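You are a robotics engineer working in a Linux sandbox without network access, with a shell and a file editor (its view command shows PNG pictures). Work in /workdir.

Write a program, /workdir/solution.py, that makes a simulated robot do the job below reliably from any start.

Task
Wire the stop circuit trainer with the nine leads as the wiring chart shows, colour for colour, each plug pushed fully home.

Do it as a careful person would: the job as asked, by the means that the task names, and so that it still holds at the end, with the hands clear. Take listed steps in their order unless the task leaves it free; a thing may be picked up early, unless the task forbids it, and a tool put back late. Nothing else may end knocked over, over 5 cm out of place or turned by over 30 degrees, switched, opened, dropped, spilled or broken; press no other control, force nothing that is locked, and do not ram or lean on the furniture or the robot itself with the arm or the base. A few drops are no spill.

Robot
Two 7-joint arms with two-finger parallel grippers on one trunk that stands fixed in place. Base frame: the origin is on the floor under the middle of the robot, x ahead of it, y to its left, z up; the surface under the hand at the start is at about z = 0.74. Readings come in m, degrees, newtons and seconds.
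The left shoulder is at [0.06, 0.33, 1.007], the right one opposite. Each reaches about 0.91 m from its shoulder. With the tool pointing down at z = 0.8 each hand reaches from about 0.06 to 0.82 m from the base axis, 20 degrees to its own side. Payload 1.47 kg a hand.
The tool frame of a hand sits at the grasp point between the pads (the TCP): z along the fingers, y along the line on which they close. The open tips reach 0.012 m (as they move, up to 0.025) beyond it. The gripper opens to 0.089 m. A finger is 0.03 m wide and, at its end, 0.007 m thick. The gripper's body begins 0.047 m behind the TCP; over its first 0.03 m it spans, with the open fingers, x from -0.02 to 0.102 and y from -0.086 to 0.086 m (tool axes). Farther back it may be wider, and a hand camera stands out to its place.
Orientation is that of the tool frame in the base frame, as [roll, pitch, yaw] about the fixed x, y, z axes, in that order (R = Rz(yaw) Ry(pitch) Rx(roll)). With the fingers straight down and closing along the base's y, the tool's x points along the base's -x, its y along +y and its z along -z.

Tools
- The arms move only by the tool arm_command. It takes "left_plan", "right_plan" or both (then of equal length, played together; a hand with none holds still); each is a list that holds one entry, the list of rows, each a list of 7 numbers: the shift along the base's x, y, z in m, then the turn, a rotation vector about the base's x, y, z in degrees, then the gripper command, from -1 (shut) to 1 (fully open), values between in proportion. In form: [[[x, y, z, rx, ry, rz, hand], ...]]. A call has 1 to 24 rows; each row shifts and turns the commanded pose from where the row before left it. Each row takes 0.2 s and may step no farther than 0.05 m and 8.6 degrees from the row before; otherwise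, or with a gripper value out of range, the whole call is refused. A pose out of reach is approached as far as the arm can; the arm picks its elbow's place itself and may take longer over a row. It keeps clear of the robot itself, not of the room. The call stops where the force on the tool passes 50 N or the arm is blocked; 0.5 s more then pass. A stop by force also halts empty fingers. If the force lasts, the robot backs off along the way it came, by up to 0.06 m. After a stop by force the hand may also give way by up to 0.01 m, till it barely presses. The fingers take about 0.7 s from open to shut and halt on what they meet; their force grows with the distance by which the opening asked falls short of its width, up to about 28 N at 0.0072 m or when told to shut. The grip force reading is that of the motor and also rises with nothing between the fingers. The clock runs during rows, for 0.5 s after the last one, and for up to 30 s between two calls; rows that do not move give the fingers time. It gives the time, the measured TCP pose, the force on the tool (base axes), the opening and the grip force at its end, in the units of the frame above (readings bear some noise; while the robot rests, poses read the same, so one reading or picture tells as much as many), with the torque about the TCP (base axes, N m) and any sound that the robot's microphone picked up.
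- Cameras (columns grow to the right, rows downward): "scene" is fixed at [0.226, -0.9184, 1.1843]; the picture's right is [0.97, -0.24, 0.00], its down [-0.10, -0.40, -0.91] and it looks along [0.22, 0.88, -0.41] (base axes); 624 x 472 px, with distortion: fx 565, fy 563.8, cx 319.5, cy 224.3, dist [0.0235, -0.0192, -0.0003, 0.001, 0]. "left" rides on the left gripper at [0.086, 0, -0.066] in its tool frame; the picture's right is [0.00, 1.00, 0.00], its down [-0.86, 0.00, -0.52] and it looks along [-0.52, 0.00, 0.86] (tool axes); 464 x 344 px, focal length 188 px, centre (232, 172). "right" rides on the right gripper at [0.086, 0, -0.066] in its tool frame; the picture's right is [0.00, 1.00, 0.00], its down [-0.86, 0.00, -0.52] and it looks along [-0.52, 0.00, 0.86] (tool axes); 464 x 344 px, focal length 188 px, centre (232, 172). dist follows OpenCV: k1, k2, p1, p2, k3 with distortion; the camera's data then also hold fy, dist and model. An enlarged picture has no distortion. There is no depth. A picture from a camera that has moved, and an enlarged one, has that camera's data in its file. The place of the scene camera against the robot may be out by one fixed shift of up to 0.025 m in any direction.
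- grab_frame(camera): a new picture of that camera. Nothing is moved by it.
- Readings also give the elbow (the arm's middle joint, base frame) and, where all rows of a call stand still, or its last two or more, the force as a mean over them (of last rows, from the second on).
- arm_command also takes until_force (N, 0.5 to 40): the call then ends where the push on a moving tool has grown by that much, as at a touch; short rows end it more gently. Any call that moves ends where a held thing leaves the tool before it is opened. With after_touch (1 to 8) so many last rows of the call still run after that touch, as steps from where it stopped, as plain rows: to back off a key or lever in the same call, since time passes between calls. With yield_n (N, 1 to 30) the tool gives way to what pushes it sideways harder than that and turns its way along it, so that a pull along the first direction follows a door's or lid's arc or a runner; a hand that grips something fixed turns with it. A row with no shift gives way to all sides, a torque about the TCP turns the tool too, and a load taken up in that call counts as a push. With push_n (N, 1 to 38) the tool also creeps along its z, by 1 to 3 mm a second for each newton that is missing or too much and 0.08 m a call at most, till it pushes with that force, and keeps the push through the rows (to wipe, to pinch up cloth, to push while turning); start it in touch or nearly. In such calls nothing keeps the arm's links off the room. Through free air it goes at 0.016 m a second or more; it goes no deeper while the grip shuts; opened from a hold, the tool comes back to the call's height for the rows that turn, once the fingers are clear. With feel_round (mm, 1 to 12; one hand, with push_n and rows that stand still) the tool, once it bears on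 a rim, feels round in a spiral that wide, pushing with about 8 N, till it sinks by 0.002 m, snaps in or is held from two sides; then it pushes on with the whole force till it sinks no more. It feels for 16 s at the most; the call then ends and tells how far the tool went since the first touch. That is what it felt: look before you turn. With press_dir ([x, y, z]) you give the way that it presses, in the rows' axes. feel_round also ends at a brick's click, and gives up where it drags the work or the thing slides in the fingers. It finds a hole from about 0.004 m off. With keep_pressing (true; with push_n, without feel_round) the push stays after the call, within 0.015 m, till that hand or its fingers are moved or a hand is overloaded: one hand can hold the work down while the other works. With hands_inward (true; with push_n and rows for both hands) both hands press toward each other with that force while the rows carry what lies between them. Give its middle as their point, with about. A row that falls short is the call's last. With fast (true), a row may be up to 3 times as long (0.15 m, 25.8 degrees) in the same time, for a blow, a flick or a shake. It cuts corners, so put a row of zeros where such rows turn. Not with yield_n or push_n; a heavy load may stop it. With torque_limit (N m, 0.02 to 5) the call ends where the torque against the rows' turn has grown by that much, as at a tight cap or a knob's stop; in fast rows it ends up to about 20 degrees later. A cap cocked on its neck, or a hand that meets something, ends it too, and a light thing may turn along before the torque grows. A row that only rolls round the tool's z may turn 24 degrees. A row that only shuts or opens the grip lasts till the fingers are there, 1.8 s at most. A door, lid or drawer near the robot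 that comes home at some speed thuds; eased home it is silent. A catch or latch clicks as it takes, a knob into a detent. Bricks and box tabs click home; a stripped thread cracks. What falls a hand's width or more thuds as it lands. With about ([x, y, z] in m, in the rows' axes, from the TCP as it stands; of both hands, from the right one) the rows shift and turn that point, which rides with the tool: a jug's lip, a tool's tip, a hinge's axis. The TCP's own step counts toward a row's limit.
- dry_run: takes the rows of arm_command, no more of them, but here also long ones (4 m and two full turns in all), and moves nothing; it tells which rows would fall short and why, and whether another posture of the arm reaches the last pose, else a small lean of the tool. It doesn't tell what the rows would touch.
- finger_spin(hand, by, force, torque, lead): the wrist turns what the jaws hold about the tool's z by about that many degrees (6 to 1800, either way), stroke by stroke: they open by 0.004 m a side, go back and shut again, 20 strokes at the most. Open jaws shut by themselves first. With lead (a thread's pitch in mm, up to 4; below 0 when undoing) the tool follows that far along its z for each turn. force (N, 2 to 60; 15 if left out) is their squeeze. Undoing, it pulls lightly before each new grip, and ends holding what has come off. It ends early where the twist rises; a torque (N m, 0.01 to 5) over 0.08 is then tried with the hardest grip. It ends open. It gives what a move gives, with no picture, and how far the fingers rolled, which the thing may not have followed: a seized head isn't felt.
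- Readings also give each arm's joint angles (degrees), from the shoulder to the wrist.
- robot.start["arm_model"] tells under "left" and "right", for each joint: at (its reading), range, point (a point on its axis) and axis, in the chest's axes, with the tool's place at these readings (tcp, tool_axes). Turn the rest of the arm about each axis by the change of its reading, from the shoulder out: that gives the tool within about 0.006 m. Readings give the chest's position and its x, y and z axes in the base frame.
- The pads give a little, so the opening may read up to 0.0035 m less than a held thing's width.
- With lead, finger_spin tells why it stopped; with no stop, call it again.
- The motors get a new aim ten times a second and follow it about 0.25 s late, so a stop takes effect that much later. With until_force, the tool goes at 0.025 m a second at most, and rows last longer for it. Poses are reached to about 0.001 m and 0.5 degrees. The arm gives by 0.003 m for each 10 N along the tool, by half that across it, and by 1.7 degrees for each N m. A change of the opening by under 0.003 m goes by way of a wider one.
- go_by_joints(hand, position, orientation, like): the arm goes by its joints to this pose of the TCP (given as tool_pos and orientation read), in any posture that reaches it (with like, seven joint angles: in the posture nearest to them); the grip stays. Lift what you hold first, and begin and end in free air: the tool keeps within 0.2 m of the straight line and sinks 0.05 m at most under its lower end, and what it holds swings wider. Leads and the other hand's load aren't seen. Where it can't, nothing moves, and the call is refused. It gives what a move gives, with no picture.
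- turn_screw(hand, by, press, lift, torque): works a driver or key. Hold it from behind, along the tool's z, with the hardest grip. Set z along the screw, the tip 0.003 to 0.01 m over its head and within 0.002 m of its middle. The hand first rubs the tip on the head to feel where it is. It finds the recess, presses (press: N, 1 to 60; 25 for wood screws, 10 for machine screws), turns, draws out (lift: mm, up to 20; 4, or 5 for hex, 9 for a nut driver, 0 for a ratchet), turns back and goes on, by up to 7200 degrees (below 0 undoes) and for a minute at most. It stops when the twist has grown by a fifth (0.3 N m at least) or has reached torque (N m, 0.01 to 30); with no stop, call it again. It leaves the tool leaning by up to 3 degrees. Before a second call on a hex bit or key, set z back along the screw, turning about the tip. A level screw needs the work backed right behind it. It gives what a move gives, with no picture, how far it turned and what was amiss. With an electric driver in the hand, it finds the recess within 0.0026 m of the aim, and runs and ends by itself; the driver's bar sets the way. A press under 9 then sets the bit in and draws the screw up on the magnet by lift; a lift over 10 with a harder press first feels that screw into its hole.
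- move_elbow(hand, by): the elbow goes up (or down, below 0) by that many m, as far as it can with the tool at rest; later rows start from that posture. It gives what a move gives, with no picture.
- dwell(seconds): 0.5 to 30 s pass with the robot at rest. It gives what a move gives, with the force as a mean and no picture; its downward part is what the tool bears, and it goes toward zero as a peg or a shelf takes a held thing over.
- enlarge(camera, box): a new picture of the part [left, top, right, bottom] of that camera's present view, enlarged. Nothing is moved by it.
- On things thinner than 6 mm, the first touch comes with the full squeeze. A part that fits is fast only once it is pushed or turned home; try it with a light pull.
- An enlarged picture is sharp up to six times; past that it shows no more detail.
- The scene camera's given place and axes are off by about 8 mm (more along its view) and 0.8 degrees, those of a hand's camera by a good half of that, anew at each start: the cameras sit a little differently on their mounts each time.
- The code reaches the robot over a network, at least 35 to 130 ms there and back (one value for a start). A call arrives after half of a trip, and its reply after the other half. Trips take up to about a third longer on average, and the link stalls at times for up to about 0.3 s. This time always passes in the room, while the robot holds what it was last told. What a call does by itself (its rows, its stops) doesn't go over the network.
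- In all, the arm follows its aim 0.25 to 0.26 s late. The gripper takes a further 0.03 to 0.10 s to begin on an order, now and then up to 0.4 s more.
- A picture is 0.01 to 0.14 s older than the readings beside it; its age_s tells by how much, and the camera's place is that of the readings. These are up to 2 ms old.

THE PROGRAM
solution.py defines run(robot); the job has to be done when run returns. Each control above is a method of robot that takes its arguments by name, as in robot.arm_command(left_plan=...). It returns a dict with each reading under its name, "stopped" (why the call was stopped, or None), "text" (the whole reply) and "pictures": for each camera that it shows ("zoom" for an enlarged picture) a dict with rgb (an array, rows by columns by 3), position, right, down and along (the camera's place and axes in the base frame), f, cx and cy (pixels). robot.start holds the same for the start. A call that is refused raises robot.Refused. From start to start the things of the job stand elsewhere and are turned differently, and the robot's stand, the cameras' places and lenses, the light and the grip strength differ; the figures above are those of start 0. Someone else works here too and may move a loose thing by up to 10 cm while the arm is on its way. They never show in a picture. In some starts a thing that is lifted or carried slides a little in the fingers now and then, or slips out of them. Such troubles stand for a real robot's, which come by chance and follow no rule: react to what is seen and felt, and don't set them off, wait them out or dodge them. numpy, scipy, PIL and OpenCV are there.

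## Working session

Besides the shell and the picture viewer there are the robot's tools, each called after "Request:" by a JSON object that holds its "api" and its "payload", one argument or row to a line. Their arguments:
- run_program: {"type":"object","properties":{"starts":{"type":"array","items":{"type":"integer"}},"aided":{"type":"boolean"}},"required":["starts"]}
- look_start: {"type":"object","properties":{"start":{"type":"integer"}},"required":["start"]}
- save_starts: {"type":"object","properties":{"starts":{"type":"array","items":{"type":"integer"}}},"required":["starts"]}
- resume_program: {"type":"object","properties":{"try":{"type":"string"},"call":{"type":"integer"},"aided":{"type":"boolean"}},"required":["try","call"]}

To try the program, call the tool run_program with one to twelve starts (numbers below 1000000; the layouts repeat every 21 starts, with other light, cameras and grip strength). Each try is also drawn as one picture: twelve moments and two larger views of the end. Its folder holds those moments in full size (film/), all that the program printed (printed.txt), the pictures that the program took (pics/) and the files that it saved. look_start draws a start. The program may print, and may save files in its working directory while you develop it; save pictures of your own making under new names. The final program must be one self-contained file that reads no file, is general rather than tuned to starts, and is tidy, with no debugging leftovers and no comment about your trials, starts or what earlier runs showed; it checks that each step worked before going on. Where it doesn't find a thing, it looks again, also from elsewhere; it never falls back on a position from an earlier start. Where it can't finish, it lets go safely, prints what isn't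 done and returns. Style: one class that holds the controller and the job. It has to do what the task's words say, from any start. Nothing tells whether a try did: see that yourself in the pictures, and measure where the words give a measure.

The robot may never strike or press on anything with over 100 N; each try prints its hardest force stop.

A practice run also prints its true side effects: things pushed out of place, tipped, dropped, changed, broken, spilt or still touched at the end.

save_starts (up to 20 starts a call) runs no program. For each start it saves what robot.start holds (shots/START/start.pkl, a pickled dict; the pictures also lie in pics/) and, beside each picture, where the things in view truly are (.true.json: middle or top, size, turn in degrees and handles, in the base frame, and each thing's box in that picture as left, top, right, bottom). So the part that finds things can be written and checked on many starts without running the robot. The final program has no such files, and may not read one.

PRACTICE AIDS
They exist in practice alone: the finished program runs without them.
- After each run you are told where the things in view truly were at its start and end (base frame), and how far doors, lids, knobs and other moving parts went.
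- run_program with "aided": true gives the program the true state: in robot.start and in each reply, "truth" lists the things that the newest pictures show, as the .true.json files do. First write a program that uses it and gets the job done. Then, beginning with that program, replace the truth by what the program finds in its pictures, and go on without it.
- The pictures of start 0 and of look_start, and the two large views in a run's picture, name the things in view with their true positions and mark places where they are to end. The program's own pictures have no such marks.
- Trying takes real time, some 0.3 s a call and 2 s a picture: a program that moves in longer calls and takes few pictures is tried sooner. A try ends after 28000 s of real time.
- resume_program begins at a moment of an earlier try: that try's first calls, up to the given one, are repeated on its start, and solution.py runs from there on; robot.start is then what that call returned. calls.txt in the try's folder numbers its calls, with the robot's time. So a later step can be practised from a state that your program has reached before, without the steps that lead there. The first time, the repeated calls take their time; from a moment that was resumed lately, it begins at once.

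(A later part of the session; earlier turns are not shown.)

```bash
cd /workdir; sed -n 1,420p dev/job.py
```

```text
from see import *


class Job(See):
    WIRING = (("green", "D", "H"), ("green", "C", "G"), ("yellow", "B", "F"), ("yellow", "A", "E"),
              ("black", "P", "OUT"), ("blue", "R", "N"), ("blue", "M", "V-"), ("red", "K", "IN"), ("red", "J", "V+"))
    UP = np.array([0.0, 0.0, 1.0])
    ZONES = (-0.33, -0.03, 0.27)
    HOVER = 0.16
    TILT, PIVOT, LAST = 52, 0.005, 81
    TRIES = 90

    def start(self):
        self.seated, self.failures, self.bystanders, self.outlets, self.snags = {}, [], [], [], []
        self.spot, self.stalls, self.last_scene = np.zeros(3), 0, None
        self.random = np.random.default_rng(0)

    # ------------------------------------------------------------ looking round

    def nearest_hand(self, point):
        """The hand that sees a place best; the working one unless the other is much nearer."""
        far = {h: np.linalg.norm((self.arms[h]["point"][0] - point)[:2]) for h in self.HANDS}
        return min(self.HANDS, key=lambda h: max(far[h], 0.5) - 0.09 * (h == self.working))

    def survey(self):
        """A coarse model of the whole bench, with the leads that aren't wired yet and which lies on which."""
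        views, shift = [], self.random.uniform(-0.05, 0.05, 3) * (self.stalls > 1) * [1, 1, 0]
        for y in sorted(self.ZONES, reverse=self.working == "left"):
            centre = shift + [0.055, y, 0]
            views += self.inspect(self.nearest_hand(centre), centre, 0.58)
        colours = [self.colour_of(a) for _, a, b in self.WIRING if a not in self.seated or b not in self.seated]
        scene = self.model_of(views, set(colours), -np.ones(3), np.ones(3))
        scene.leads = [lead for c in set(colours) for lead in self.find_leads(scene, c, colours.count(c), [p for p in self.tethers() if p.colour == c])]
        for lead in scene.leads:
            lead.under = [(other, self.weight_on(lead, other)) for other in scene.leads if other is not lead]
        self.show(scene)
        return scene

    def close_up(self, hand, colour, point, span=0.2):
        """A fine model of what lies round a point."""
        scene = self.model_of(self.inspect(hand, point, span), [colour], point - 0.42 * span, point + 0.42 * span)
        self.show(scene)
        return scene

    def model_of(self, views, colours, low, high):
        scene = self.carve(views, low, high)
        places = np.array([[9, 9, 9], *(self.sockets[n] + 0.015 * self.UP for n in self.seated)])
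        scene.plugs = [p for p in self.find_plugs(scene, colours) if np.linalg.norm(places - p.centre, axis=1).min() > 0.014]
        scene.all = np.vstack(scene.points)
        scene.colours = np.concatenate([np.full(len(p), k) for k, p in enumerate(scene.points)])
        return scene

    def weight_on(self, lower, upper):
        """From 0 to 1 and a little more, how surely one lead would take another along when lifted."""
        shares = [np.clip(0.5 + higher / 0.005, 0, 1) * (0.4 if barrel else 1) for _, higher, barrel in self.crossings(lower, upper)]
        return 0.8 * max(shares, default=0) + 0.2 * min(sum(shares), 2.5)

    @staticmethod
    def burial(lead):
        return sum(weight for _, weight in lead.under)

    def forget(self, scene, lead):
        """Take a lead that has been moved out of a model."""
        keep = (scene.colours != lead.colour) | (cKDTree(self.body(lead)[0][:, :2]).query(scene.all[:, :2])[0] > 0.01)
        scene.all, scene.colours = scene.all[keep], scene.colours[keep]
        scene.plugs = [p for p in scene.plugs if not any(p is q for q in lead.plugs)]
        scene.leads = [other for other in scene.leads if other is not lead]
        for other in scene.leads:
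            other.under = [pair for pair in other.under if pair[0] is not lead]

    # ------------------------------------------------------------ grips

    def solid(self, points, margin=0.0):
        """Height of what is fixed under points, with the plugs that are in their sockets."""
        height = self.floor(points, margin)
        for name in self.seated:
            near = np.linalg.norm((points - self.sockets[name])[..., :2], axis=-1) < 0.007 + margin
            height = np.where(near, self.FACE + self.BARREL + 0.003, height)
        return height

    def lowest_tips(self, pose, opening, margin=0.0015):
        """How low the finger tips can come at this pose without touching what is fixed."""
        u, v = np.mgrid[-0.015:0.0151:0.005, -1:1.01:0.125].reshape(2, -1)
        shapes = [(np.c_[u, v * (opening / 2 + thick)], rise) for thick, rise in ((0.007, 0), (0.01, 0.004), (0.013, 0.008), (0.045, 0.036))]
        shapes.append((np.mgrid[-0.02:0.103:0.01, -0.086:0.087:0.01].reshape(2, -1).T, 0.069))
        points, rises = np.vstack([p for p, _ in shapes]), np.concatenate([np.full(len(p), rise) for p, rise in shapes])
        return (self.solid(pose[:3] + points @ self.axes(pose)[:, :2].T, margin) - rises).max()

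    def crowding(self, points, pose, opening, between):
        """About how many millimetres of cable are in the fingers' way; between weighs what lies between them."""
        u, v, h = ((points - pose[:3]) @ self.axes(pose) * [1, 1, -1] + [0, 0, self.TIPS]).T
        v = np.abs(v) - opening / 2
        weight = np.select([(v < -0.001) & (h > 0), (v < 0.0075) & (h > 0), (v < 0.0135) & (h > 1.3 * (v - 0.007)) & (h > 0),
                            (v < 0.03) & (h > 0.036)], [between, 1, 0.4, 0.05])
        weight = weight * np.clip((0.017 - np.abs(u)) / 0.003, 0, 1) * np.where(h > 0.02, 0.4, 1)
        return weight.sum() / 5

    def mistrust(self, point):
        """A cost for taking hold where that has failed lately."""
        return 7 * sum(np.linalg.norm(point - p) < 0.015 for p in self.failures[-12:])

    def plug_grips(self, scene, plug):
        """Ways to take a plug by its rear with the fingers pointing down."""
        near = np.linalg.norm((scene.all - plug.rear)[:, :2], axis=1) < 0.05
        points, own = scene.all[near], scene.colours[near] == plug.colour
        raised = points - np.outer(np.clip(points[:, 2] - plug.centre[2], -0.006, 0.012), self.UP) * 0.7
        outlet = plug.rear + self.OUTLET * plug.axis
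        itself = (self.apart(raised, plug.rear, plug.axis, self.BARREL) < np.where(own, 0.0092, 0.0075)) | \
            own & (self.apart(raised, outlet, plug.outlet, 0.016) < 0.0055)
        points, grips = points[~itself], []
        if plug.axis[2] < -0.94:
            ways = [(plug.rear + 0.006 * plug.axis, self.bearing(plug.outlet) + turn, 0.018, plug.rear[2] - 0.013, 0.005, cost)
                    for turn, cost in ((90, 0), (-90, 0), (60, 1), (120, 1), (-60, 1), (-120, 1), (180, 4), (0, 4))]
        elif plug.axis[2] < 0.3:
            level, side = self.unit(plug.axis * [1, 1, 0]), self.across(plug.axis)[0]
            steep = np.clip(-plug.axis[2] / 0.7, 0, 1)
            middle = plug.rear + 0.0075 * plug.axis
            ways = [(middle - 0.0075 * level + shift * side, self.bearing(-plug.axis), opening, middle[2] - 0.003 - 0.002 * steep, 0.001,
                     (0.019 - opening) * 500 + abs(shift) * 800 + 10 * max(0, plug.axis[2]))
                    for opening, shift in ((0.019, 0), (0.016, 0), (0.016, 0.001), (0.016, -0.001))]
        else:
            ways = []
        for point, yaw, opening, wanted, spare, cost in ways:
            pose = np.r_[point[:2], 0, yaw, 0, 0]
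            tips = max(wanted, self.lowest_tips(pose, opening) + 0.0003)
            pose[2] = tips + self.TIPS
            if tips < wanted + spare:
                cost += self.crowding(points, pose, opening, 0.7) + self.mistrust(plug.centre) + 10 * max(0, 0.2 - plug.margin)
                grips.append(Record(pose=pose, opening=opening, plug=plug, colour=plug.colour, point=plug.centre, cost=cost))
        return grips

    def cable_grips(self, scene, colour, marks):
        """Ways to take a cable at marks: a point, the way on from its plug, and the length back to that plug."""
        grips = []
        for mark, way, slack in marks:
            near = np.linalg.norm((scene.all - mark)[:, :2], axis=1) < 0.04
            points, own = scene.all[near], scene.colours[near] == colour
            piece = points[own & (np.linalg.norm((points - mark) * [1, 1, 0.7], axis=1) < 0.006)]
            if len(piece) < 4 or abs(way[2]) > 0.7:
                continue
            point = piece.mean(0)
            point -= (point - mark) @ way * way
            offset = points - point - np.outer((points - point) @ way, way)
            itself = own & (np.linalg.norm(offset * [1, 1, 0.5], axis=1) < 0.0045)
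            for opening in (0.016, 0.011):
                pose = np.r_[point[:2], 0, self.bearing(way), 0, 0]
                lowest = self.lowest_tips(pose, opening) + 0.0004
                tips = max(point[2] - 0.006, lowest)
                pose[2] = tips + self.TIPS
                if tips < point[2] - 0.0025 or tips < self.floor(point) + 0.0005:
                    cost = self.crowding(points[~itself], pose, opening, np.where(own[~itself], 0.4, 1)) + self.mistrust(point)
                    cost += 300 * (0.016 - opening) + 1.5 * (tips == lowest) + 3 * abs(way[2]) + 45 * abs(slack - 0.04)
                    grips += [Record(pose=pose + [0, 0, 0, turn, 0, 0], opening=opening, plug=None, colour=colour, point=point,
                                     mark=(mark, way, slack), turn=turn, cost=cost) for turn in (0, 180)]
        return grips

    def marks_on(self, lead):
        """Marks along a lead's cable, each with the way on from its nearer plug and the length back to that."""
        marks = []
        for k in range(3, len(lead.path) - 3, 2):
            way, length = self.unit(lead.path[k + 2] - lead.path[k - 2]), 0.012 + 0.005 * k
            marks.append((lead.path[k], way, length) if length < self.LEAD / 2 else (lead.path[k], -way, self.LEAD - length))
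        return marks

    def loose_marks(self, scene, colour, known):
        """Marks on stretches of cable of the colour that lie apart from the known paths."""
        points, marks = scene.points[colour], []
        if len(points):
            tree = cKDTree(points)
            _, first = np.unique(np.round(points / 0.02), axis=0, return_index=True)
            for point in points[first][cKDTree(np.vstack([[9, 9, 9], *known])).query(points[first])[0] > 0.02]:
                piece = points[tree.query_ball_point(point, 0.018)]
                if len(piece) > 25:
                    sizes, ways = np.linalg.eigh(np.cov(piece.T))
                    marks += [(piece.mean(0), ways[:, 2], 0.19)] * bool(sizes[2] > 8 * sizes[1])
        return marks

    def best_grip(self, grips, socket):
        """The best of the grips with the hand for it; a plug's hand has to reach the socket too."""
        grips, found = sorted(grips, key=lambda g: g.cost)[:24], []
        for hand in self.HANDS if grips else ():
            strain = self.plan(hand, np.array([[np.r_[g.pose[:2], self.HOVER, g.pose[3:]], g.pose] for g in grips]), False)[1]
            for grip, s in zip(grips, strain):
                there = self.service[hand, socket]
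                if s < 0.9 and (there < 0.9 or not grip.plug):
                    cost = grip.cost + 3 * s + 2 * min(there, 1.5) + 0.5 * (hand != self.working)
                    found.append(Record(**{**vars(grip), "cost": cost}, hand=hand, socket=socket))
        return min(found, key=lambda g: g.cost, default=None)

    def rate_hands(self):
        """How awkward each socket is for each hand."""
        self.service = {
            (hand, name): self.postures(hand, np.array([np.r_[place[:2], z, yaw, 0, 0] for yaw in (90, -90) for z in (0.09, 0.2)]), False)[1].max()
            for hand in self.HANDS for name, place in self.sockets.items()}

    def refine(self, guess, within=0.014):
        """Look closely at what a grip is to take; gives the best grip there, or None."""
        scene = self.close_up(guess.hand, guess.colour, guess.point)
        if guess.plug:
            plugs = [p for p in scene.plugs if np.linalg.norm(p.centre - guess.point) < within and p.quality > 0.55]
            grips = [g for p in sorted(plugs, key=lambda p: -p.quality)[:1] for g in self.plug_grips(scene, p)]
        else:
            grips = self.cable_grips(scene, guess.colour, [m for m in guess.marks if np.linalg.norm(m[0] - guess.point) < 0.045])
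        grip = self.best_grip(grips, guess.socket)
        self.note("refined", self.told(grip))
        return grip

    def descend(self, hand, grip):
        """Bring the open fingers down round the thing; false if something stops them."""
        lifted = lambda z: grip.pose + np.r_[z * self.UP, 0, 0, 0]
        self.engage(hand)
        (q,), (strain,) = self.plan(hand, np.array([[lifted(self.HOVER - grip.pose[2]), grip.pose]]))
        if strain >= 1 or not self.reach(hand, lifted(self.HOVER - grip.pose[2]), q):
            self.note("unreachable", strain)
            return False
        self.move(hand, opening=grip.opening)
        if self.move(hand, lifted(0.045), step=0.03, rest=1) and self.move(hand, lifted(0.003), step=0.004, until_force=3):
            for share in (0.8, 0.7):
                miss = grip.pose[:3] - self.pose(hand)[:3]
                if np.abs(miss).max() > 0.0005 and not self.reading["stopped"]:
                    self.move(hand, self.aimed(hand) + np.r_[miss * (share, share, 1), 0, 0, 0], step=0.0015, until_force=3)
        self.note("descended", self.pose(hand) - grip.pose, self.force(hand), bool(self.reading["stopped"]))
        return self.pose(hand)[2] - grip.pose[2] < (0.0012 if grip.plug else 0.003)

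    def take(self, hand, grip):
        """Take hold of a plug or a cable and lift it a little; gives how it is held, or None."""
        plug, held = grip.plug, Record(colour=grip.colour, widths=(0.0105, 0.0135) if grip.plug else (0.0012, 0.0048))
        pull = 25 if plug and plug.axis[2] < -0.94 else 8
        if self.descend(hand, grip):
            self.move(hand, opening=0.0)
            self.note("closed", self.width(hand))
            if plug:
                pose = self.pose(hand)
                held.rear, held.outlet = (plug.rear - pose[:3]) @ self.axes(pose) * [1, 0, 1], plug.outlet @ self.axes(pose)
                held.axis = self.unit(plug.axis @ self.axes(pose) * [1, 0, 1])
                held.anchor = self.PIVOT, self.UP, (held.rear + self.PIVOT * held.axis)[2]
            pops = self.pops
            lifted = self.holding(hand, held) and self.rise(hand, 0.03, step=0.005, until_force=pull) and self.holding(hand, held)
            self.pops = pops
            if lifted:
                return held
            self.note("not taken", self.width(hand), self.force(hand), self.reading["stopped"])
        self.let_go(hand, max(grip.opening, self.width(hand) + 0.005))
        return None

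    def let_go(self, hand, opening=0.024):
        """Open the fingers and draw them up."""
        self.move(hand, opening=opening)
        self.rise(hand, 0.035, step=0.01)
        self.rise(hand, max(0.001, self.HOVER - self.pose(hand)[2]), step=0.03, opening=self.SPAN)

    def holding(self, hand, held):
        return held.widths[0] < self.width(hand) < held.widths[1]

    # ------------------------------------------------------------ turning a plug upright

    def stations(self, scene, near):
        """Places on the panel's walls where a pin can bear, the best first."""
        x0, x1, y0, y1, _ = self.PANEL
        places = [((x, y, 0), yaw) for y in np.arange(y0 + 0.02, y1 - 0.01, 0.02) for x, yaw in ((x1, 0), (x0, 180))]
        places += [((x, y, 0), yaw) for x in np.arange(x0 + 0.02, x1 - 0.01, 0.02) for y, yaw in ((y1, 90), (y0, -90))]
        points, found = scene.all[scene.all[:, 2] > 0.012], []
        for place, yaw in places:
            out = self.heading(yaw)
            u, v, z = ((points - place) @ np.array([out, np.cross(self.UP, out), self.UP]).T).T
            swept = (np.abs(v) < 0.022) & (u < 0.065) & (z > 0.012 + 0.45 * u.clip(0) - 1.2 * u.clip(None, 0)) | \
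                (np.abs(v) < 0.09) & (u > -0.14) & (u < 0.1) & (z > 0.085)
            far = max(np.linalg.norm((place + 0.03 * out - p)[:2]) for p in near)
            seen = len(self.showing(scene.views, place + 0.01 * out + 0.02 * self.UP))
            cost = swept.sum() / 15 + 10 * far + 150 * max(0, far - 0.26) + 2 * max(0, 3 - seen) + (1, 0, 3)[abs(yaw) // 90]
            cost += 3 * (self.floor(place - 0.03 * out, 0.02) > 0.045)
            found.append(Record(place=np.array(place), yaw=yaw, cost=cost))
        return sorted(found, key=lambda s: s.cost)

    def pivot_path(self, held, station):
        """Poses that bear the pin on a wall and swing the hand over it till the plug hangs along the fingers."""
        pitch, out = np.degrees(np.arctan2(held.axis[2], -held.axis[0])), self.heading(station.yaw)
        first, poses = np.clip(self.TILT - pitch, 0, 55), []
        for turned in np.linspace(pitch, self.LAST, 10):
            slope = np.radians(min(first + turned, 84 + turned / 15))
            pose = np.r_[0, 0, 0, station.yaw, np.degrees(slope) - turned, 0]
            tip = station.place + 0.0019 * out + (0.02 + 0.004 * turned / 90) * self.UP
            lever = (self.LENGTH - self.PIVOT) * (np.cos(slope) * out + np.sin(slope) * self.UP)
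            pose[:3] = tip + lever - self.axes(pose) @ (held.rear + self.PIVOT * held.axis)
            poses.append(pose)
        clear = poses[0] + np.r_[0.007 * out, 0, 0, 0]
        return np.array([np.r_[clear[:2], self.HOVER, clear[3:]], clear] + poses)

    def upright(self, held):
        return -0.38 < held.axis[0] < 0.3 and held.axis[2] > 0.9

    @staticmethod
    def swing(held, axis):
        """Note that the held plug has turned between the pads."""
        angle = np.arctan2(axis[0], axis[2]) - np.arctan2(held.axis[0], held.axis[2])
        held.axis, held.outlet = axis, Rotation.from_rotvec([0, angle, 0]).apply(held.outlet)

    def pivot(self, hand, held, station):
        """Turn the held plug in the fingers; the hand is over the station."""
        path = self.pivot_path(held, station)
        self.move(hand, path[1] + np.r_[0.03 * self.UP, 0, 0, 0], step=0.03)
        done = self.move(hand, path[1], step=0.005, until_force=4) and self.move(hand, path[2:], step=0.004, until_force=14)
        pose = self.pose(hand)
        self.note("pivoted", done, self.force(hand), self.width(hand))
        if done:
            out, turn = self.heading(station.yaw), self.axes(pose)
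            held.anchor = 0.044, out @ turn, out @ (station.place - pose[:3]) + 0.0019
            axis = self.heading(180 - self.LAST)[[0, 2, 1]]
            held.rear = held.rear + self.PIVOT * (held.axis - axis)
            self.swing(held, axis)
        self.move(hand, self.aimed(hand) + np.r_[0.003 * self.heading(station.yaw) + 0.03 * self.UP, 0, 0, 0], step=0.015)
        self.rise(hand, self.HOVER - self.pose(hand)[2], step=0.025)
        return done and self.holding(hand, held)

    # ------------------------------------------------------------ plugging in

    def carry_pose(self, held, tip, yaw):
        """The pose that holds the plug upright with its tip at a point."""
        pose = np.r_[0, 0, 0, yaw, np.degrees(np.arctan2(-held.axis[0], held.axis[2])), 0]
        pose[:3] = tip - self.axes(pose) @ (held.rear + self.LENGTH * held.axis)
        return pose

    def point_of(self, hand, held, s=See.LENGTH):
        """Where a point of the held plug's axis is; the tip, unless told otherwise."""
        pose = self.pose(hand)
        return pose[:3] + self.axes(pose) @ (held.rear + s * held.axis)

    def check_hold(self, held):
        """Work out from its pictures how the plug sits in the fingers; false if it can't be plugged in so."""
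        rear, axis, clear = self.gauge(held.views, held.rear, held.axis, held.anchor)
        pose = self.to_pose(held.views[-1]["hand"], *held.views[-1]["tool"])
        barrel = pose[:3] + (rear + np.linspace(0.01, 0.026, 5)[:, None] * axis) @ self.axes(pose).T
        likes = [self.read(held.views[-1], like, barrel).mean() for like in held.views[-1]["like"][:4]] + [0.3]
        self.note("hold", (rear * 1000).round(1), "angle", np.degrees(np.arcsin(axis[:2])).round(1),
                  "tip", ((rear + self.LENGTH * axis) * 1000).round(1), round(clear, 2), np.round(likes, 1))
        held.rear = rear
        self.swing(held, axis)
        return clear > 0.42 and np.argmax(likes) == held.colour and self.upright(held)

    def hover(self, hand, held, socket, yaw):
        """Take pictures of the held plug from three places near its socket; gives the cable that lies round the socket."""
        place, held.views = self.sockets[socket], []
        for ahead, aside in ((0.045, 0.022), (0.045, -0.022), (0.022, 0)):
            tip = place + ahead * self.heading(yaw) + aside * self.heading(yaw + 90) + 0.045 * self.UP
            self.move(hand, self.carry_pose(held, tip, yaw), step=0.02, rest=2)
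            held.views.append(self.look(hand, self.point_of(hand, held, 0.027), 0.135))
        scene = self.carve(held.views, place - 0.03, place + 0.03, self.FACE + 0.014)
        offsets = [(points - place)[:, :2] for points in scene.points]
        cover = np.vstack([o[np.linalg.norm(o, axis=1) < limit] for o, limit in zip(offsets, [0.007] * 4 + [0.011])])
        self.note("cover", len(cover), [len(o) for o in offsets], held.views[0].get("call"))
        return np.vstack(offsets), cover

    def touch(self, hand, held, point, yaw):
        """Set the pin down on the panel, which tells how long the held plug stands out; gives the correction, or None."""
        height = self.point_of(hand, held)[2] - self.FACE
        self.move(hand, [self.carry_pose(held, point + z * self.UP, yaw) for z in (max(height, 0.009), 0.009)], step=0.02, rest=1)
        if self.move(hand, self.carry_pose(held, point - 0.01 * self.UP, yaw), step=0.0013, until_force=2) or not self.holding(hand, held):
            return None
        pose, early = self.pose(hand), self.point_of(hand, held)[2] - self.FACE
        self.note("touch", self.point_of(hand, held) - point, self.force(hand))
        self.rise(hand, 0.004, step=0.004)
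        held.anchor = self.LENGTH, self.axes(pose)[2], self.FACE - pose[2]
        return early if self.check_hold(held) else None

    def sweep(self, hand, held, socket, yaw, cable, cover, before):
        """Push the cable that covers a socket aside with the pin; gives the way it was pushed."""
        place, options = self.sockets[socket], []
        empty = np.array([p for n, p in self.sockets.items() if n not in self.seated and n != socket] + [[9, 9, 9]])
        near = cable[np.linalg.norm(cable, axis=1) < 0.016]
        run = np.linalg.eigh(np.cov(near.T))[1][:, 1]
        for way in self.heading(np.arange(0, 360, 22.5)):
            line = place + np.arange(-0.016, 0.046, 0.002)[:, None] * way
            blocked = np.flatnonzero(self.solid(line[8:], 0.008) > self.FACE + 0.001)
            length = min(0.03 + 0.007 * len(before), 0.002 * np.r_[blocked, 99][0] - 0.002)
            for back in (0.006, 0.011, 0.016):
                start, end = place - back * way, place + length * way
                cost = (np.linalg.norm(cable - start[:2], axis=1) < 0.004).sum() + 6 * np.mean(cover @ way[:2] < -back)
                cost += 4 * abs(run @ way[:2]) - 300 * cover.mean(0) @ way[:2] + 100 * back - 200 * length
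                cost += 20 * (self.solid(start, 0.008) > self.FACE + 0.001) + 1.5 * sum(way @ b > 0.5 for b in before)
                cost += 2 * (np.linalg.norm(empty - end, axis=1).min() < 0.02) + way[0]
                options.append((cost, start, end, way))
        _, start, end, way = min(options, key=lambda option: option[0])
        self.note("sweep", start - place, end - place)
        if self.touch(hand, held, start, yaw) is not None:
            self.trim(hand, held, start + 0.0012 * self.UP)
            self.move(hand, self.aimed(hand) + np.r_[end - start, 0, 0, 0], step=0.004, until_force=3)
            self.move(hand, self.aimed(hand) - np.r_[0.006 * way, 0, 0, 0])
        self.rise(hand, self.FACE + 0.045 - self.point_of(hand, held)[2], step=0.015)
        return way

    def trim(self, hand, held, tip):
        """Bring the pin's tip to a point by small steps, as the arm's joints stick a little."""
        for k in range(4):
            miss = tip - self.point_of(hand, held)
            if np.linalg.norm(miss[:2]) < 0.0005 + 0.0001 * k and abs(miss[2]) < 0.0008:
                break
            self.move(hand, self.aimed(hand) + np.r_[miss * (0.7 if k else 1), 0, 0, 0], step=0.004)

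    def insert(self, hand, held, socket, yaw):
        """Clear the socket, feel the pin's height on its rim, then push the pin in; true once it is well in."""
        place, sweeps = self.sockets[socket], []
        while True:
            cable, cover = self.hover(hand, held, socket, yaw)
            if not self.holding(hand, held) or not self.check_hold(held):
                return False
            if len(cover) < 5 or len(sweeps) == 4:
                break
            sweeps.append(self.sweep(hand, held, socket, yaw, cable, cover, sweeps))
        side = self.heading(yaw + 90) * np.sign(held.outlet[1] + 1e-6)
        for rim in (place + 0.006 * side, place - 0.006 * side):
            early = self.touch(hand, held, rim, yaw)
            if early is None:
                return False
            if early < 0.0018:
                break
        for ahead, aside in ((0, 0), (0.0015, 0), (-0.0015, 0), (0, 0.0015), (0, -0.0015), (0.003, 0), (-0.003, 0)):
            aim = place + ahead * self.heading(yaw) + aside * side
            self.move(hand, [self.carry_pose(held, aim + z * self.UP, yaw) for z in (0.005, 0.003)], step=0.004)
            self.trim(hand, held, aim + 0.0018 * self.UP)
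            self.rise(hand, -0.009, step=0.0013, until_force=3.5)
```

```bash
cd /workdir; sed -n 421,850p dev/job.py; cat dev/rig.py dev/dbg.py dev/lg.sh dev/stub.sh
```

```text
            self.note("entered", self.point_of(hand, held) - place, self.force(hand))
            if not self.holding(hand, held):
                return False
            if self.FACE - self.point_of(hand, held)[2] > 0.0035:
                self.move(hand, self.carry_pose(held, aim - 0.021 * self.UP, yaw), step=0.002, until_force=8)
                self.note("pushed", self.point_of(hand, held) - place, self.force(hand))
                return True
            self.rise(hand, 0.004, step=0.004)
        return False

    def feel_top(self, hand, top):
        """How far above the pose top the shut fingers meet something; -1 if they meet nothing."""
        free = self.move(hand, top - np.r_[0.004 * self.UP, 0, 0, 0], step=0.002, until_force=2)
        return -1 if free else self.pose(hand)[2] - top[2]

    def press_home(self, hand, socket, yaw):
        """Press on the plug with shut fingers unless it is home; gives how far it then stands proud."""
        top = np.r_[self.sockets[socket] + (self.BARREL + self.TIPS) * self.UP, yaw, 0, 0]
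        lifted = lambda z: top + np.r_[z * self.UP, 0, 0, 0]
        self.move(hand, lifted(0.02), step=0.02)
        self.move(hand, opening=0.0)
        proud = self.feel_top(hand, top)
        for push, enough in ((19, 0.0002), (28, 0.0008)):
            if proud < enough:
                break
            self.move(hand, lifted(-0.022), step=0.002, until_force=push)
            self.note("pressed", self.pose(hand) - top, self.force(hand))
            self.move(hand, lifted(max(0, self.pose(hand)[2] - top[2]) + 0.005), step=0.01, rest=1)
            proud = self.feel_top(hand, top)
        self.note("proud", socket, proud)
        self.move(hand, lifted(0.025))
        return proud

    # ------------------------------------------------------------ carrying

    def bare_places(self, scene, hand):
        """Places on the table with a cost for laying a plug there."""
        spots = np.mgrid[-0.11:0.24:0.01, -0.55:0.45:0.01, 0:1].reshape(3, -1).T
        spots = spots[self.solid(spots, 0.03) == 0]
        seen = sum(self.read(v, v["hidden"], spots, 9.0) < 0.005 for v in scene.views)
        room = cKDTree(np.vstack([scene.all[:, :2], np.full((12, 2), 9)])).query(spots[:, :2], 12)[0][:, -1].clip(0, 0.09)
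        walls = sum(self.solid(spots, margin) > 0.01 for margin in (0.04, 0.05, 0.06, 0.07, 0.08))
        reach = np.linalg.norm((spots - self.arms[hand]["point"][0])[:, :2], axis=1)
        cost = -100 * room + 0.8 * walls + 3 * (seen < 2) + 60 * (-0.07 - spots[:, 0]).clip(0) + self.random.uniform(0, 0.5, len(spots))
        return spots, cost + 60 * (reach - 0.55).clip(0) + 100 * (0.29 - reach).clip(0) + 60 * (spots[:, 1] - 0.36).clip(0)

    def landing_spot(self, scene, hand, socket):
        """A bare place on the table for a lead's free plug, most of the lead's length from its socket."""
        spots, cost = self.bare_places(scene, hand)
        place = self.sockets[socket]
        far = np.linalg.norm((spots - place)[:, :2], axis=1)
        alike = cKDTree(np.vstack([[9, 9], scene.all[(scene.colours == self.colour_of(socket)), :2]]))
        crossed = (alike.query(np.linspace(place, spots, 14)[6:, :, :2], 4, distance_upper_bound=0.02)[0][..., -1] < 1).any(0)
        return spots[np.argmin(cost + 1.5 * crossed + 25 * (0.28 - far).clip(0) + 150 * (far - 0.31).clip(0))]

    def angle(self, a, b):
        return np.abs(self.wrap(self.bearing(a) - self.bearing(b)))

    def strand_cost(self, socket, end):
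        """How much a cable that runs from a socket to a point is in the way of other sockets."""
        place, cost = self.sockets[socket], 0
        for name, other in self.sockets.items():
            gap = self.apart(other, place, self.unit(end - place), np.linalg.norm(end - place))
            if name != socket:
                cost += 1.2 * np.exp(-(gap / 0.012) ** 2) if name in self.seated else 3 * np.exp(-(gap / 0.024) ** 2)
        return cost

    def loops(self, scene, socket):
        """Where the loop of a socket's lead could reach to, with a cost for what it would cover."""
        ends = socket, self.mate_of(socket)
        a, b = (self.sockets[n] for n in ends)
        ways, major = self.heading(np.arange(0, 360, 15)), self.LEAD / 2 - 0.03
        along = ways @ self.unit(b - a)
        tips = (a + b) / 2 + ways / np.sqrt(along ** 2 / major ** 2 + (1 - along ** 2) / (major ** 2 - (b - a) @ (b - a) / 4))[:, None]
        loose = cKDTree(np.vstack([[9, 9], *(lead.path[:, :2] for lead in scene.leads)]))
        left = len(self.seated) < 16
        return tips, np.array([sum(self.strand_cost(n, tip) for n in ends) + 2 * share ** 2 + 1.5 * left * (1 + way[0])
                               + 5 * np.exp(-(loose.query(tip[:2])[0] / 0.04) ** 2) for tip, way, share in zip(tips, ways, along)])

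    def approaches(self, scene, held, socket, anchor, tether):
        """Ways to bring the upright plug to its socket so that its cable trails behind it, with their costs."""
        place, (tips, costs), options = self.sockets[socket], self.loops(scene, socket), []
        if tether:
            for tip, cost in zip(tips, costs):
                cost += 2 * (max(0, self.angle(tether.outlet, tip - tether.rear) - 45) / 60) ** 2
                for share, turn in itertools.product((1.15, 0.8, 0.45), (0, -30, 30)):
                    gate = place + share * (tip - place)
                    gate[0] = max(gate[0], self.TABLE[0] - 0.015)
                    rise = np.sqrt(max(0.28 ** 2 - ((gate - tether.rear)[:2] ** 2).sum(), 0.01))
                    options.append((cost + 3 * (1.15 - share) + abs(turn) / 40, self.bearing(tip - place) + turn, [gate + rise * self.UP, gate + 0.06 * self.UP]))
        else:
            high = np.r_[anchor[:2] + 0.5 * (place - anchor)[:2], 0.22]
            for way in self.heading(np.arange(0, 360, 15)):
                cost = 6 * (max(0, self.angle(way, anchor - place) - 55) / 50) ** 2 + self.strand_cost(socket, place + 0.06 * way)
                options.append((cost + 2 * (max(0, self.angle(way, tips[costs.argmin()] - place) - 30) / 60) ** 2, self.bearing(way), [high]))
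        paths, costs = [], []
        for cost, bearing, tips in options:
            yaw = bearing + np.degrees(np.arctan2(held.outlet[1], held.outlet[0]))
            paths.append([self.carry_pose(held, tip, yaw) for tip in (*tips, place + 0.04 * self.heading(yaw) + 0.06 * self.UP, place)])
            costs.append(cost + 3 * sum(n == socket and self.angle(way, self.heading(bearing)) < 35 for n, way in self.outlets))
        return np.array(paths), np.array(costs)

    def lift_free(self, hand, held, spot):
        """Lift the held lead till it hangs free over the spot."""
        here, shoulder, paths = self.aimed(hand), self.arms[hand]["point"][0], []
        away = (here[:3] - shoulder) * [1, 1, 0]
        low = np.r_[here[:2], 0.14, here[3:]]
        for top, far in ((0.54, 0.6), (0.54, 0.5), (0.5, 0.55), (0.5, 0.42)):
            above = shoulder + self.unit(away) * np.clip(np.linalg.norm(away), 0.3, far)
            for tilt, turn in ((0, 0), (30, 0), (55, 0), (30, 40), (30, -40)):
                first = self.wrap(self.bearing(away) + turn - here[3])
                for yaw in here[3] + np.array([first, first - 360 * np.sign(first)]):
                    high = np.r_[above[:2], top, yaw, tilt, 0]
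                    end = yaw + self.wrap(self.bearing(spot - shoulder) - self.bearing(away))
                    paths.append([here, low, (low + high) / 2, high, np.r_[spot[:2], top, end, tilt, 0]])
        strain = self.follow(hand, np.tile(self.joints(hand), (len(paths), 1)), np.array(paths))[1]
        path = paths[int(np.argmin(strain.clip(0.7) + 0.003 * np.arange(len(paths))))]
        self.note("lift", strain.min(), np.round(path[3], 2))
        if strain.min() > 1.1:
            return False
        if not self.move(hand, path[1:4], until_force=5):
            self.snags += [held.colour] * self.holding(hand, held)
            return False
        return self.move(hand, path[4], step=0.02, rest=4)

    def swing_to(self, hand, paths, costs):
        """Turn the hand on its way to where the best of the paths begins; gives that path's number, or None."""
        order = np.argsort(costs)
        for some in (order[k:k + 24] for k in range(0, min(len(order), 120), 24)):
            q, strain = self.plan(hand, np.array(paths)[some])
            total = costs[some] + 2 * strain + 0.7 * np.abs(q[:, 6] - self.joints(hand)[6])
            for k in [k for k in np.argsort(total) if strain[k] < 0.92][:3]:
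                path = paths[some[k]]
                if self.reach(hand, path[0], q[k], sag=0.05, step=0.02) and (
                        self.foresee(hand, path[1:])[1] or self.glide(hand, q[k], 0.05) and self.foresee(hand, path[1:])[1]):
                    return some[k]
                if self.width(hand) < 0.0012:
                    return None
        self.note("no swing", strain.min(), self.aimed(hand), np.degrees(self.joints(hand)).round())
        return None

    def perch(self, hand, point):
        """A place in the air at or near a point, not too close to the hand's shoulder."""
        away = (point - self.arms[hand]["point"][0]) * [1, 1, 0]
        return point + self.unit(away) * max(0, 0.3 - np.linalg.norm(away))

    def put_down(self, hand, held, spot):
        """Lay what is held on the table, at the spot if the arm gets there, and let go."""
        self.note("put down", self.width(hand))
        if self.width(hand) > 0.0012:
            self.rise(hand, max(0, self.HOVER - self.pose(hand)[2]), step=0.02, until_force=5)
            if spot is not None:
                paths = [[np.r_[spot[:2], z, yaw, 0, 0] for z in (0.14, 0.03)] for yaw in self.aimed(hand)[3] + np.arange(0, 360, 45)]
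                self.swing_to(hand, paths, np.zeros(8))
            here = self.aimed(hand)
            low = np.r_[here[:2], self.lowest_tips(here * [1, 1, 1, 1, 0, 0], 0.03, 0.005) + self.TIPS + 0.005, here[3], 0, 0]
            if self.travel(hand, low + np.r_[0.06 * self.UP, 0, 0, 0], step=0.02):
                self.move(hand, low, step=0.004, until_force=2)
        self.let_go(hand, 0.03)
        return False

    def lay_out(self, grip, scene):
        """Take a loose lead by its cable and lay it out with its plugs on bare places."""
        hand, slack = grip.hand, grip.mark[2]
        held = self.take(hand, grip)
        if held is None:
            return False
        spot, (spots, cost) = self.landing_spot(scene, hand, grip.socket), self.bare_places(scene, hand)
        tail = spots[np.argmin(cost + 60 * np.abs(np.linalg.norm(spots - spot, axis=1) - 0.24))]
        free = self.lift_free(hand, held, tail) and self.rise(hand, self.LEAD - slack - self.pose(hand)[2], step=0.015)
        self.note("lay out", free, spot, tail, self.width(hand))
        if not free or not self.holding(hand, held):
            return self.put_down(hand, held, None)
        way = self.unit((spot - tail) * [1, 1, 0])
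        high, low = spot - 0.03 * way + (slack + 0.08) * self.UP, spot - 0.85 * slack * way
        low[2] = self.solid(low, 0.03) + 0.05
        turns, points = np.arange(-160, 161, 40), (self.perch(hand, (self.aimed(hand)[:3] + high) / 2), high, low)
        paths = [[np.r_[point, yaw, 0, 0] for point in points] for yaw in self.bearing(-way) + grip.turn + turns]
        k = self.swing_to(hand, paths, np.abs(turns) / 40)
        if k is not None and self.move(hand, paths[k][1], step=0.02):
            self.move(hand, paths[k][2], step=0.005, until_force=3)
        here = self.aimed(hand)
        self.move(hand, np.r_[here[:2], self.lowest_tips(here, 0.02, 0.005) + self.TIPS + 0.006, here[3:]], step=0.005, until_force=2)
        self.let_go(hand)
        self.peek(hand, spot, 0.6)
        return k is not None

    def stand_up(self, hand, held, scene, anchor, place, tethered):
        """Carry the held plug to a wall of the panel and turn it upright there."""
        stations, paths = self.stations(scene, (anchor, place)), []
        for station in stations:
            path = self.pivot_path(held, station)[[0, 1, 6, 11]]
            high = np.r_[(anchor + station.place)[:2] / 2, 0.22 if tethered else 0.28]
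            paths.append([np.r_[self.perch(hand, high), station.yaw, 0, 0], *path])
        k = self.swing_to(hand, paths, np.array([station.cost for station in stations]))
        self.note("station", k, k is not None and stations[k])
        return k is not None and self.move(hand, paths[k][1], step=0.02) and self.holding(hand, held) and self.pivot(hand, held, stations[k])

    def plug_in(self, grip, scene, tether):
        """Take a plug, turn it upright and put it into its socket; tether is its lead's other plug if that is in."""
        hand, socket, place = grip.hand, grip.socket, self.sockets[grip.socket]
        held = self.take(hand, grip)
        if held is None:
            return False
        if tether:
            anchor, spot, here = tether.rear, self.landing_spot(scene, hand, tether.socket), self.aimed(hand)
            nearer = self.unit((anchor - here[:3]) * [1, 1, 0]) * max(0, np.linalg.norm((anchor - here[:3])[:2]) - 0.27)
            free = self.move(hand, np.r_[(here[:3] + nearer)[:2], self.HOVER, here[3:]], until_force=5)
        else:
            anchor = spot = self.landing_spot(scene, hand, socket)
            free = self.lift_free(hand, held, spot)
            self.peek(hand, self.pose(hand)[:3] - 0.25 * self.UP, 0.8)
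            free = free and self.rise(hand, 0.40 - self.pose(hand)[2], step=0.015)
        self.spot = spot
        self.note("spot", spot, free, self.width(hand))
        if not free or not self.holding(hand, held):
            return self.put_down(hand, held, None)
        if not self.upright(held) and not self.stand_up(hand, held, scene, anchor, place, tether):
            return self.put_down(hand, held, spot)
        paths, costs = self.approaches(scene, held, socket, anchor, tether)
        k = self.swing_to(hand, paths, costs)
        self.note("approach", k is not None and (paths[k][0].round(2), costs[k].round(1), costs.min().round(1)))
        if k is None or not self.move(hand, paths[k][1:-1], step=0.016) or not self.holding(hand, held):
            return self.put_down(hand, held, spot)
        yaw = paths[k][0][3]
        if not self.insert(hand, held, socket, yaw) and self.holding(hand, held):
            self.peek(hand, place, 0.2)
            return self.put_down(hand, held, spot)
        outlet = self.unit(self.axes(self.pose(hand)) @ held.outlet * [1, 1, 0])
        self.move(hand, opening=0.02)
        self.rise(hand, 0.025, step=0.01)
        self.outlets.append((socket, outlet))
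        proud = self.press_home(hand, socket, yaw)
        if proud > -0.003:
            self.seated[socket] = Record(colour=grip.colour, rear=place + (self.BARREL + max(proud, 0)) * self.UP, axis=-self.UP,
                                         outlet=outlet, socket=socket, home=proud < 0.001, checked=False, quality=1, margin=1)
< truncated lines 237-267 >
...s, scene):
        """Go through the most promising grips on loose leads till one is borne out by a close look, and use it."""
        grips = sorted(grips, key=lambda g: g.cost + g.extra)[:4]
        self.note("choices", *[self.told(g) for g in grips])
        for k, guess in enumerate(grips):
            grip = self.refine(guess)
            rival = min([g.cost + g.extra for g in grips[k + 1:]] + [np.inf])
            if grip and grip.cost < (10 if grip.plug else 25) + 2 * self.stalls and \
                    (grip.cost < guess.cost + 3 or grip.cost + guess.extra < rival + 3):
                if guess.lead:
                    self.forget(scene, guess.lead)
                done = self.plug_in(grip, scene, None) if grip.plug else self.lay_out(grip, scene)
                self.note("RESULT", "plug" if grip.plug else "cable", grip.socket, done)
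                self.failures += [] if done else [grip.point]
                return
            self.failures.append(guess.point)

    def disorder(self, socket):
        """How much the cable of a socket's lead would lie in the way of the sockets still empty."""
        ends = socket, self.mate_of(socket)
        empty = np.array([p for n, p in self.sockets.items() if n not in self.seated and n not in ends] or [[9, 9, 9]])
        return sum((np.exp(-((empty[:, 1] - y) / 0.06) ** 2) * (empty[:, 0] < x - 0.01)).sum() for x, y, _ in map(self.sockets.get, ends))

    def begin_lead(self, scene):
        """Choose the loose lead that comes best, from the top of the heap, and work on its first plug."""
        grips, self.bystanders = [], scene.plugs
        for colour in filter(self.next_socket, range(5)):
            extra, leads = self.disorder(self.next_socket(colour)), [lead for lead in scene.leads if lead.colour == colour]
            least = min(map(self.burial, scene.leads), default=0)
            for lead in leads:
                self.note("lead", self.COLOURS[colour], [p.centre.round(3) for p in lead.plugs], "doubt %.0f buried %.1f" % (lead.doubt, self.burial(lead)))
                if self.burial(lead) < least + 0.9 + 0.3 * self.stalls:
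                    grips += self.choices(scene, colour, lead.plugs, self.marks_on(lead), extra + 20 * self.burial(lead) + 0.1 * lead.doubt, lead)
            if self.stalls > 1 or not leads:
                for plug in scene.plugs:
                    if plug.colour == colour and plug.quality > 0.6 and not any(plug is p for lead in leads for p in lead.plugs):
                        grips += self.choices(scene, colour, [plug], [], extra + 16)
                known = [self.trace(scene, p, [])[1][0] for p in self.seated.values() if p.colour == colour] + [lead.path for lead in leads]
                grips += self.choices(scene, colour, [], self.loose_marks(scene, colour, known), extra + 20)
        self.attempt(grips, scene)

    def clear_off(self, scene, lead):
        """Move the top one of the loose leads that lie on a lead elsewhere; false if there are none."""
        heap = [lead]
        for lower in heap:
            heap += [upper for upper, weight in lower.under if weight > 0.6 and not any(upper is h for h in heap)]
        grips = [grip for upper in heap[1:] if self.next_socket(upper.colour) and not any(hasattr(p, "socket") for p in upper.plugs)
                 for grip in self.choices(scene, upper.colour, [], self.marks_on(upper), 20 * self.burial(upper), upper)]
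        if grips:
            self.attempt(grips, scene)
        return bool(grips)

    def partner(self, scene, lead, tether):
        """Where the loose plug of a half wired lead is and within what distance, or None if that isn't clear."""
        plugs = [p for p in lead.plugs if p is not tether] if lead else []
        if not self.next_socket(tether.colour) and sum(p.colour == tether.colour for p in self.tethers()) == 1:
            plugs = plugs or sorted([p for p in scene.plugs if p.colour == tether.colour and p.quality > 0.6], key=lambda p: -p.quality)
            return (plugs[0].centre, 0.02) if plugs else (lead.path[-1] if lead else self.spot, 0.07)
        if not lead:
            return None
        point = plugs[0].centre if plugs else lead.path[-1]
        stayed = plugs and any(p.colour == tether.colour and np.linalg.norm(p.centre - point) < 0.008 for p in self.bystanders)
        others = np.vstack([[9, 9, 9], *(o.path for o in scene.leads if o is not lead and o.colour == lead.colour)])
        alone = cKDTree(others).query(lead.path)[0].min() > 0.01 and np.linalg.norm(others - point, axis=1).min() > 0.05
        self.note("partner", point, len(plugs), "doubt %.0f margin %.0f" % (lead.doubt, lead.margin), stayed, alone)
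        if not stayed and (plugs and lead.margin > 9 - self.stalls or alone and np.linalg.norm(point - self.spot) < 0.12):
            return point, 0.014 if plugs else 0.04
        return None

    def finish_lead(self, scene, tether):
        """Work on the loose plug of a half wired lead; if that can't be had, lay the lead out anew."""
        lead = next((lead for lead in scene.leads if any(p is tether for p in lead.plugs)), None)
        if lead and self.stalls < 4 and self.clear_off(scene, lead):
            return
        socket, found, grip = self.mate_of(tether.socket), self.partner(scene, lead, tether), None
        if found:
            point = np.r_[found[0][:2], max(found[0][2], 0.006)]
            grip = self.refine(Record(hand=self.nearest_hand(point), colour=tether.colour, plug=True, point=point, socket=socket), found[1])
        if lead:
            self.forget(scene, lead)
        if not grip or grip.cost > 11 + self.stalls:
            self.reseat(tether, scene)
        elif self.plug_in(grip, scene, tether):
            self.last_scene = scene if lead and not self.burial(lead) else None
        else:
            self.failures.append(grip.point)
        self.note("RESULT second", socket, socket in self.seated)

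    def reseat(self, plug, scene, socket=None):
        """Draw a plug out of its socket and put it in again, or into another one."""
        del self.seated[plug.socket]
        socket, plug.centre = socket or plug.socket, plug.rear + 0.015 * plug.axis
        grip = self.best_grip(self.plug_grips(scene, plug), socket)
        self.note("RESEAT", plug.socket, self.told(grip))
        done = grip and self.plug_in(grip, scene, self.seated.get(self.mate_of(socket)))
        if not done:
            self.check(plug)

    def check(self, plug):
        """Feel whether a plug is still in its socket and home, and press it home if need be."""
        hand = min(self.HANDS, key=lambda h: max(self.service[h, plug.socket], 0.6) - 0.1 * (h == self.working))
        place = self.sockets[plug.socket]
        self.engage(hand)
        yaws = self.bearing(place - self.arms[hand]["point"][0]) + np.array([0, 45, -45, 90, -90])
        q, strain = self.plan(hand, np.array([[np.r_[place[:2], z, yaw, 0, 0] for z in (0.15, 0.085)] for yaw in yaws]))
        k, plug.checked = np.argmin(strain.clip(0.6)), True
        self.seated[plug.socket] = plug
        if self.reach(hand, np.r_[place[:2], 0.15, yaws[k], 0, 0], q[k]):
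            proud = self.press_home(hand, plug.socket, yaws[k])
            plug.home, plug.rear = proud < 0.001, place + (self.BARREL + max(proud, 0)) * self.UP
            if proud < -0.003:
                del self.seated[plug.socket]
            self.rise(hand, 0.15 - self.pose(hand)[2])

    def next_step(self):
        """Do the next thing that the job needs; false once there is none."""
        home, pops = sum(p.home for p in self.seated.values()), self.pops
        amiss = [p for p in self.seated.values() if not p.home]
        crossed = [p for p in self.seated.values() if self.snags.count(p.colour) > 2 and self.next_socket(p.colour)]
        self.note("=====", len(self.seated), list(self.seated)[-2:], "stalls", self.stalls, "pops", pops)
        if pops or len(self.seated) == len(self.sockets) and not amiss:
            unchecked, self.pops = [p for p in self.seated.values() if pops or not p.checked], 0
            for plug in sorted(unchecked, key=lambda p: (p.rear[1], p.rear[0])):
                self.check(plug)
            return bool(unchecked or pops)
        scene, self.last_scene = self.last_scene or self.survey(), None
        if amiss:
            self.reseat(amiss[0], scene)
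        elif self.tethers():
            self.finish_lead(scene, self.tethers()[-1])
        elif crossed:
            self.snags = []
            self.reseat(crossed[-1], scene, self.next_socket(crossed[-1].colour))
        else:
            self.begin_lead(scene)
        for plug in self.seated.values():
            plug.checked = False
        self.stalls = 0 if sum(p.home for p in self.seated.values()) > home else self.stalls + 1
        return True

    def wire(self):
        for _ in range(self.TRIES):
            if not self.next_step():
                break

    def run(self):
        self.start()
        self.learn_print(self.set_up())
        self.rate_hands()
        self.wire()
        for hand in self.HANDS:
            self.park(hand)

    def show(self, scene):
        pass

    def peek(self, hand, point, span):
        pass

    def told(self, g):
        return g and "<%s %s %s %s %s c%.1f+%.1f>" % (
            self.COLOURS[g.colour], "plug" if g.plug else "cable%.0f" % (1000 * g.mark[2]), g.socket, g.hand, (g.point * 1000).round().astype(int), g.cost, getattr(g, "extra", 0))
import sys; sys.path.insert(0,'/workdir/dev')
from job import *; from dbg import *
import vis, traceback
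class T(Dbg,Job):
    def show(s,scene):
        os.makedirs('scenes',exist_ok=True)
        hi=scene.low[:2]+np.array(scene.votes.shape[1:])*s.CELL
        px=0.001 if hi[1]-scene.low[1]>0.4 else 0.0005
        cv2.imwrite('scenes/%04d.png'%s.ncalls,vis.top(s,scene,[l.path for l in getattr(scene,'leads',[])],px=px,lo=scene.low[:2],hi=hi))
        if hasattr(scene,'leads'): s.note('leads',' '.join('%s%d/%.0f/%.0f/b%.1f'%('ygbrk'[l.colour],len(l.plugs),l.doubt,l.margin,s.burial(l)) for l in scene.leads))
        s.note('scene',[v['call'] for v in scene.views][::4],' '.join('(%.0f,%.0f,%.0f q%.0f m%.0f)'%(*p.centre*1000,p.quality*100,p.margin*100) for p in scene.plugs))
    def peek(s,hand,point,span): s.side(point,span)
def go(robot,minutes,state=None,steps=999):
    import importlib,time as tm
    t0=tm.time(); stamp=lambda:os.path.exists('/workdir/dev/RELOAD') and os.path.getmtime('/workdir/dev/RELOAD')
    last=stamp()
    if state: s=T.load(state,robot)
    else:
        s=T(robot); s.start(); s.learn_print(s.set_up()); s.rate_hands()
    errors=0
    for n in range(steps):
        if tm.time()-t0>60*minutes or os.path.exists('STOP') or os.path.exists('/workdir/dev/STOP') or errors>2: break
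        if stamp()!=last:
            last=stamp()
            for m in ('core','see','job','dbg','vis','rig'): importlib.reload(sys.modules[m])
            s.__class__=sys.modules['rig'].T; s.note('RELOADED')
        s.dump('step_%04d.pkl'%s.ncalls)
        try:
            if not s.next_step(): s.note('FINISHED'); break
        except Exception:
            s.note('ERROR',traceback.format_exc()); errors+=1
            for h in s.HANDS:
                if s.opening[h]<0.05: s.let_go(h)
    for h in s.HANDS: s.park(h)
    s.dump('end.pkl'); print(len(s.seated),'seated; wall min',round((tm.time()-t0)/60),'cpu',round(tm.process_time()))
import pickle, time, numpy as np, os
np.set_printoptions(precision=4,suppress=True,linewidth=220)
class Dbg:
    """mixin: log to log.txt, keep views"""
    def note(self,*w):
        with open('log.txt','a') as f: print('[%4d %6.1f %5.0f]'%(getattr(self,'ncalls',0),self.reading.get('time_s',0),time.process_time()),*w,file=f)
    def extra(self):
        return [l[:200] for l in self.reading['text'].split('\n') if not l.startswith(('left_','right_','chest','time','stops so','hardest press')) and 'allow a turn' not in l]
    def command(self,hand,rows,**o):
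        ok=super().command(hand,rows,**o); self.ncalls=getattr(self,'ncalls',0)+1
        e=self.extra()
        if e or getattr(self,'verbose',0): self.note('  cmd',hand,len(rows),o or '',self.pose(hand).round(4),'w',self.width(hand),'F',self.force(hand).round(1),np.degrees(self.joints(hand)).round(0) if getattr(self,'verbose',0)>1 else '',e or '')
        return ok
    def jump(self,hand,q):
        q0=self.joints(hand); ok=super().jump(hand,q); self.ncalls=getattr(self,'ncalls',0)+1
        e=self.extra()
        if ok and np.abs(self.joints(hand)-q).max()>0.2: self.note('  ODDJUMP',hand,np.degrees([q0,q,self.joints(hand)]).round().tolist())
        if e or getattr(self,'verbose',0): self.note('  jump',hand,ok,self.pose(hand).round(3),np.degrees(self.joints(hand)).round(0),e or '')
        return ok
    def picture(self,hand,box):
        v=super().picture(hand,box); self.ncalls=getattr(self,'ncalls',0)+1; v['call']=self.ncalls
        os.makedirs('views',exist_ok=True); pickle.dump({k:x for k,x in v.items() if k!='rgb'}|{'rgb':v['rgb']},open('views/%04d.pkl'%self.ncalls,'wb'))
        return v
    def dump(self,name=None):
        d={k:v for k,v in self.__dict__.items() if k not in('robot','last_scene')}|{'last_scene':None}
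        d['reading']={k:v for k,v in self.reading.items() if k!='pictures'}
        pickle.dump(d,open(name or 'state_%04d.pkl'%self.ncalls,'wb'))
    @classmethod
    def load(cls,path,robot=None):
        s=cls.__new__(cls); s.__dict__.update(pickle.load(open(path,'rb'))); s.robot=robot
        if robot is not None and 'left_tool_pos' in robot.start: s.reading=robot.start
        return s
    def side(self,p,span=0.12):
        c=self.scene_cam; w=self.turn@np.array(p[:3])+self.origin-np.array(c['position'])
        z=w@c['along']; u=c['cx']+c['f']*(w@c['right'])/z; v=c['cy']+c['f']*(w@c['down'])/z; h=np.clip(c["f"]*span/z/2,52,310)
        u=np.clip(u,h,624-h); v=np.clip(v,h*.756,472-h*.756)
        im=self.robot.enlarge(camera='scene',box=[int(u-h),int(v-h*.756),int(u+h),int(v+h*.756)])['pictures']['zoom']
        self.ncalls+=1; os.makedirs('views',exist_ok=True)
        import cv2
        pickle.dump(dict(rgb=cv2.resize(im['rgb'],(464,344)),call=self.ncalls,hand='scene'),open('views/%04d.pkl'%self.ncalls,'wb'))
    @property
    def scene_cam(self):
        k=int(os.getcwd().split('start')[-1])%21
        return pickle.load(open('/workdir/shots/%d/start.pkl'%k,'rb'))['pictures']['scene']
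#!/bin/bash
# lg.sh RUN [from to width] : log without the routine lines
/workdir/dev/log.sh $1 ${2:-0} ${3:-99999} ${4:-150} | grep -vE "^[0-9]+ (hold .* \.[67][0-9]? \[|cover 0 |touch |entered \[[^ ]+ [^ ]+ -\.00[4-9]|descended|pivoted True|proud [^ ]+ -\.00[01]|roundabout|station [0-9])|^ *\[-?[0-9]"
#!/bin/bash
printf "import sys; sys.path.insert(0,'/workdir/dev')\nfrom rig import *\ndef run(robot): go(robot,$1)\n" > /workdir/solution.py
```

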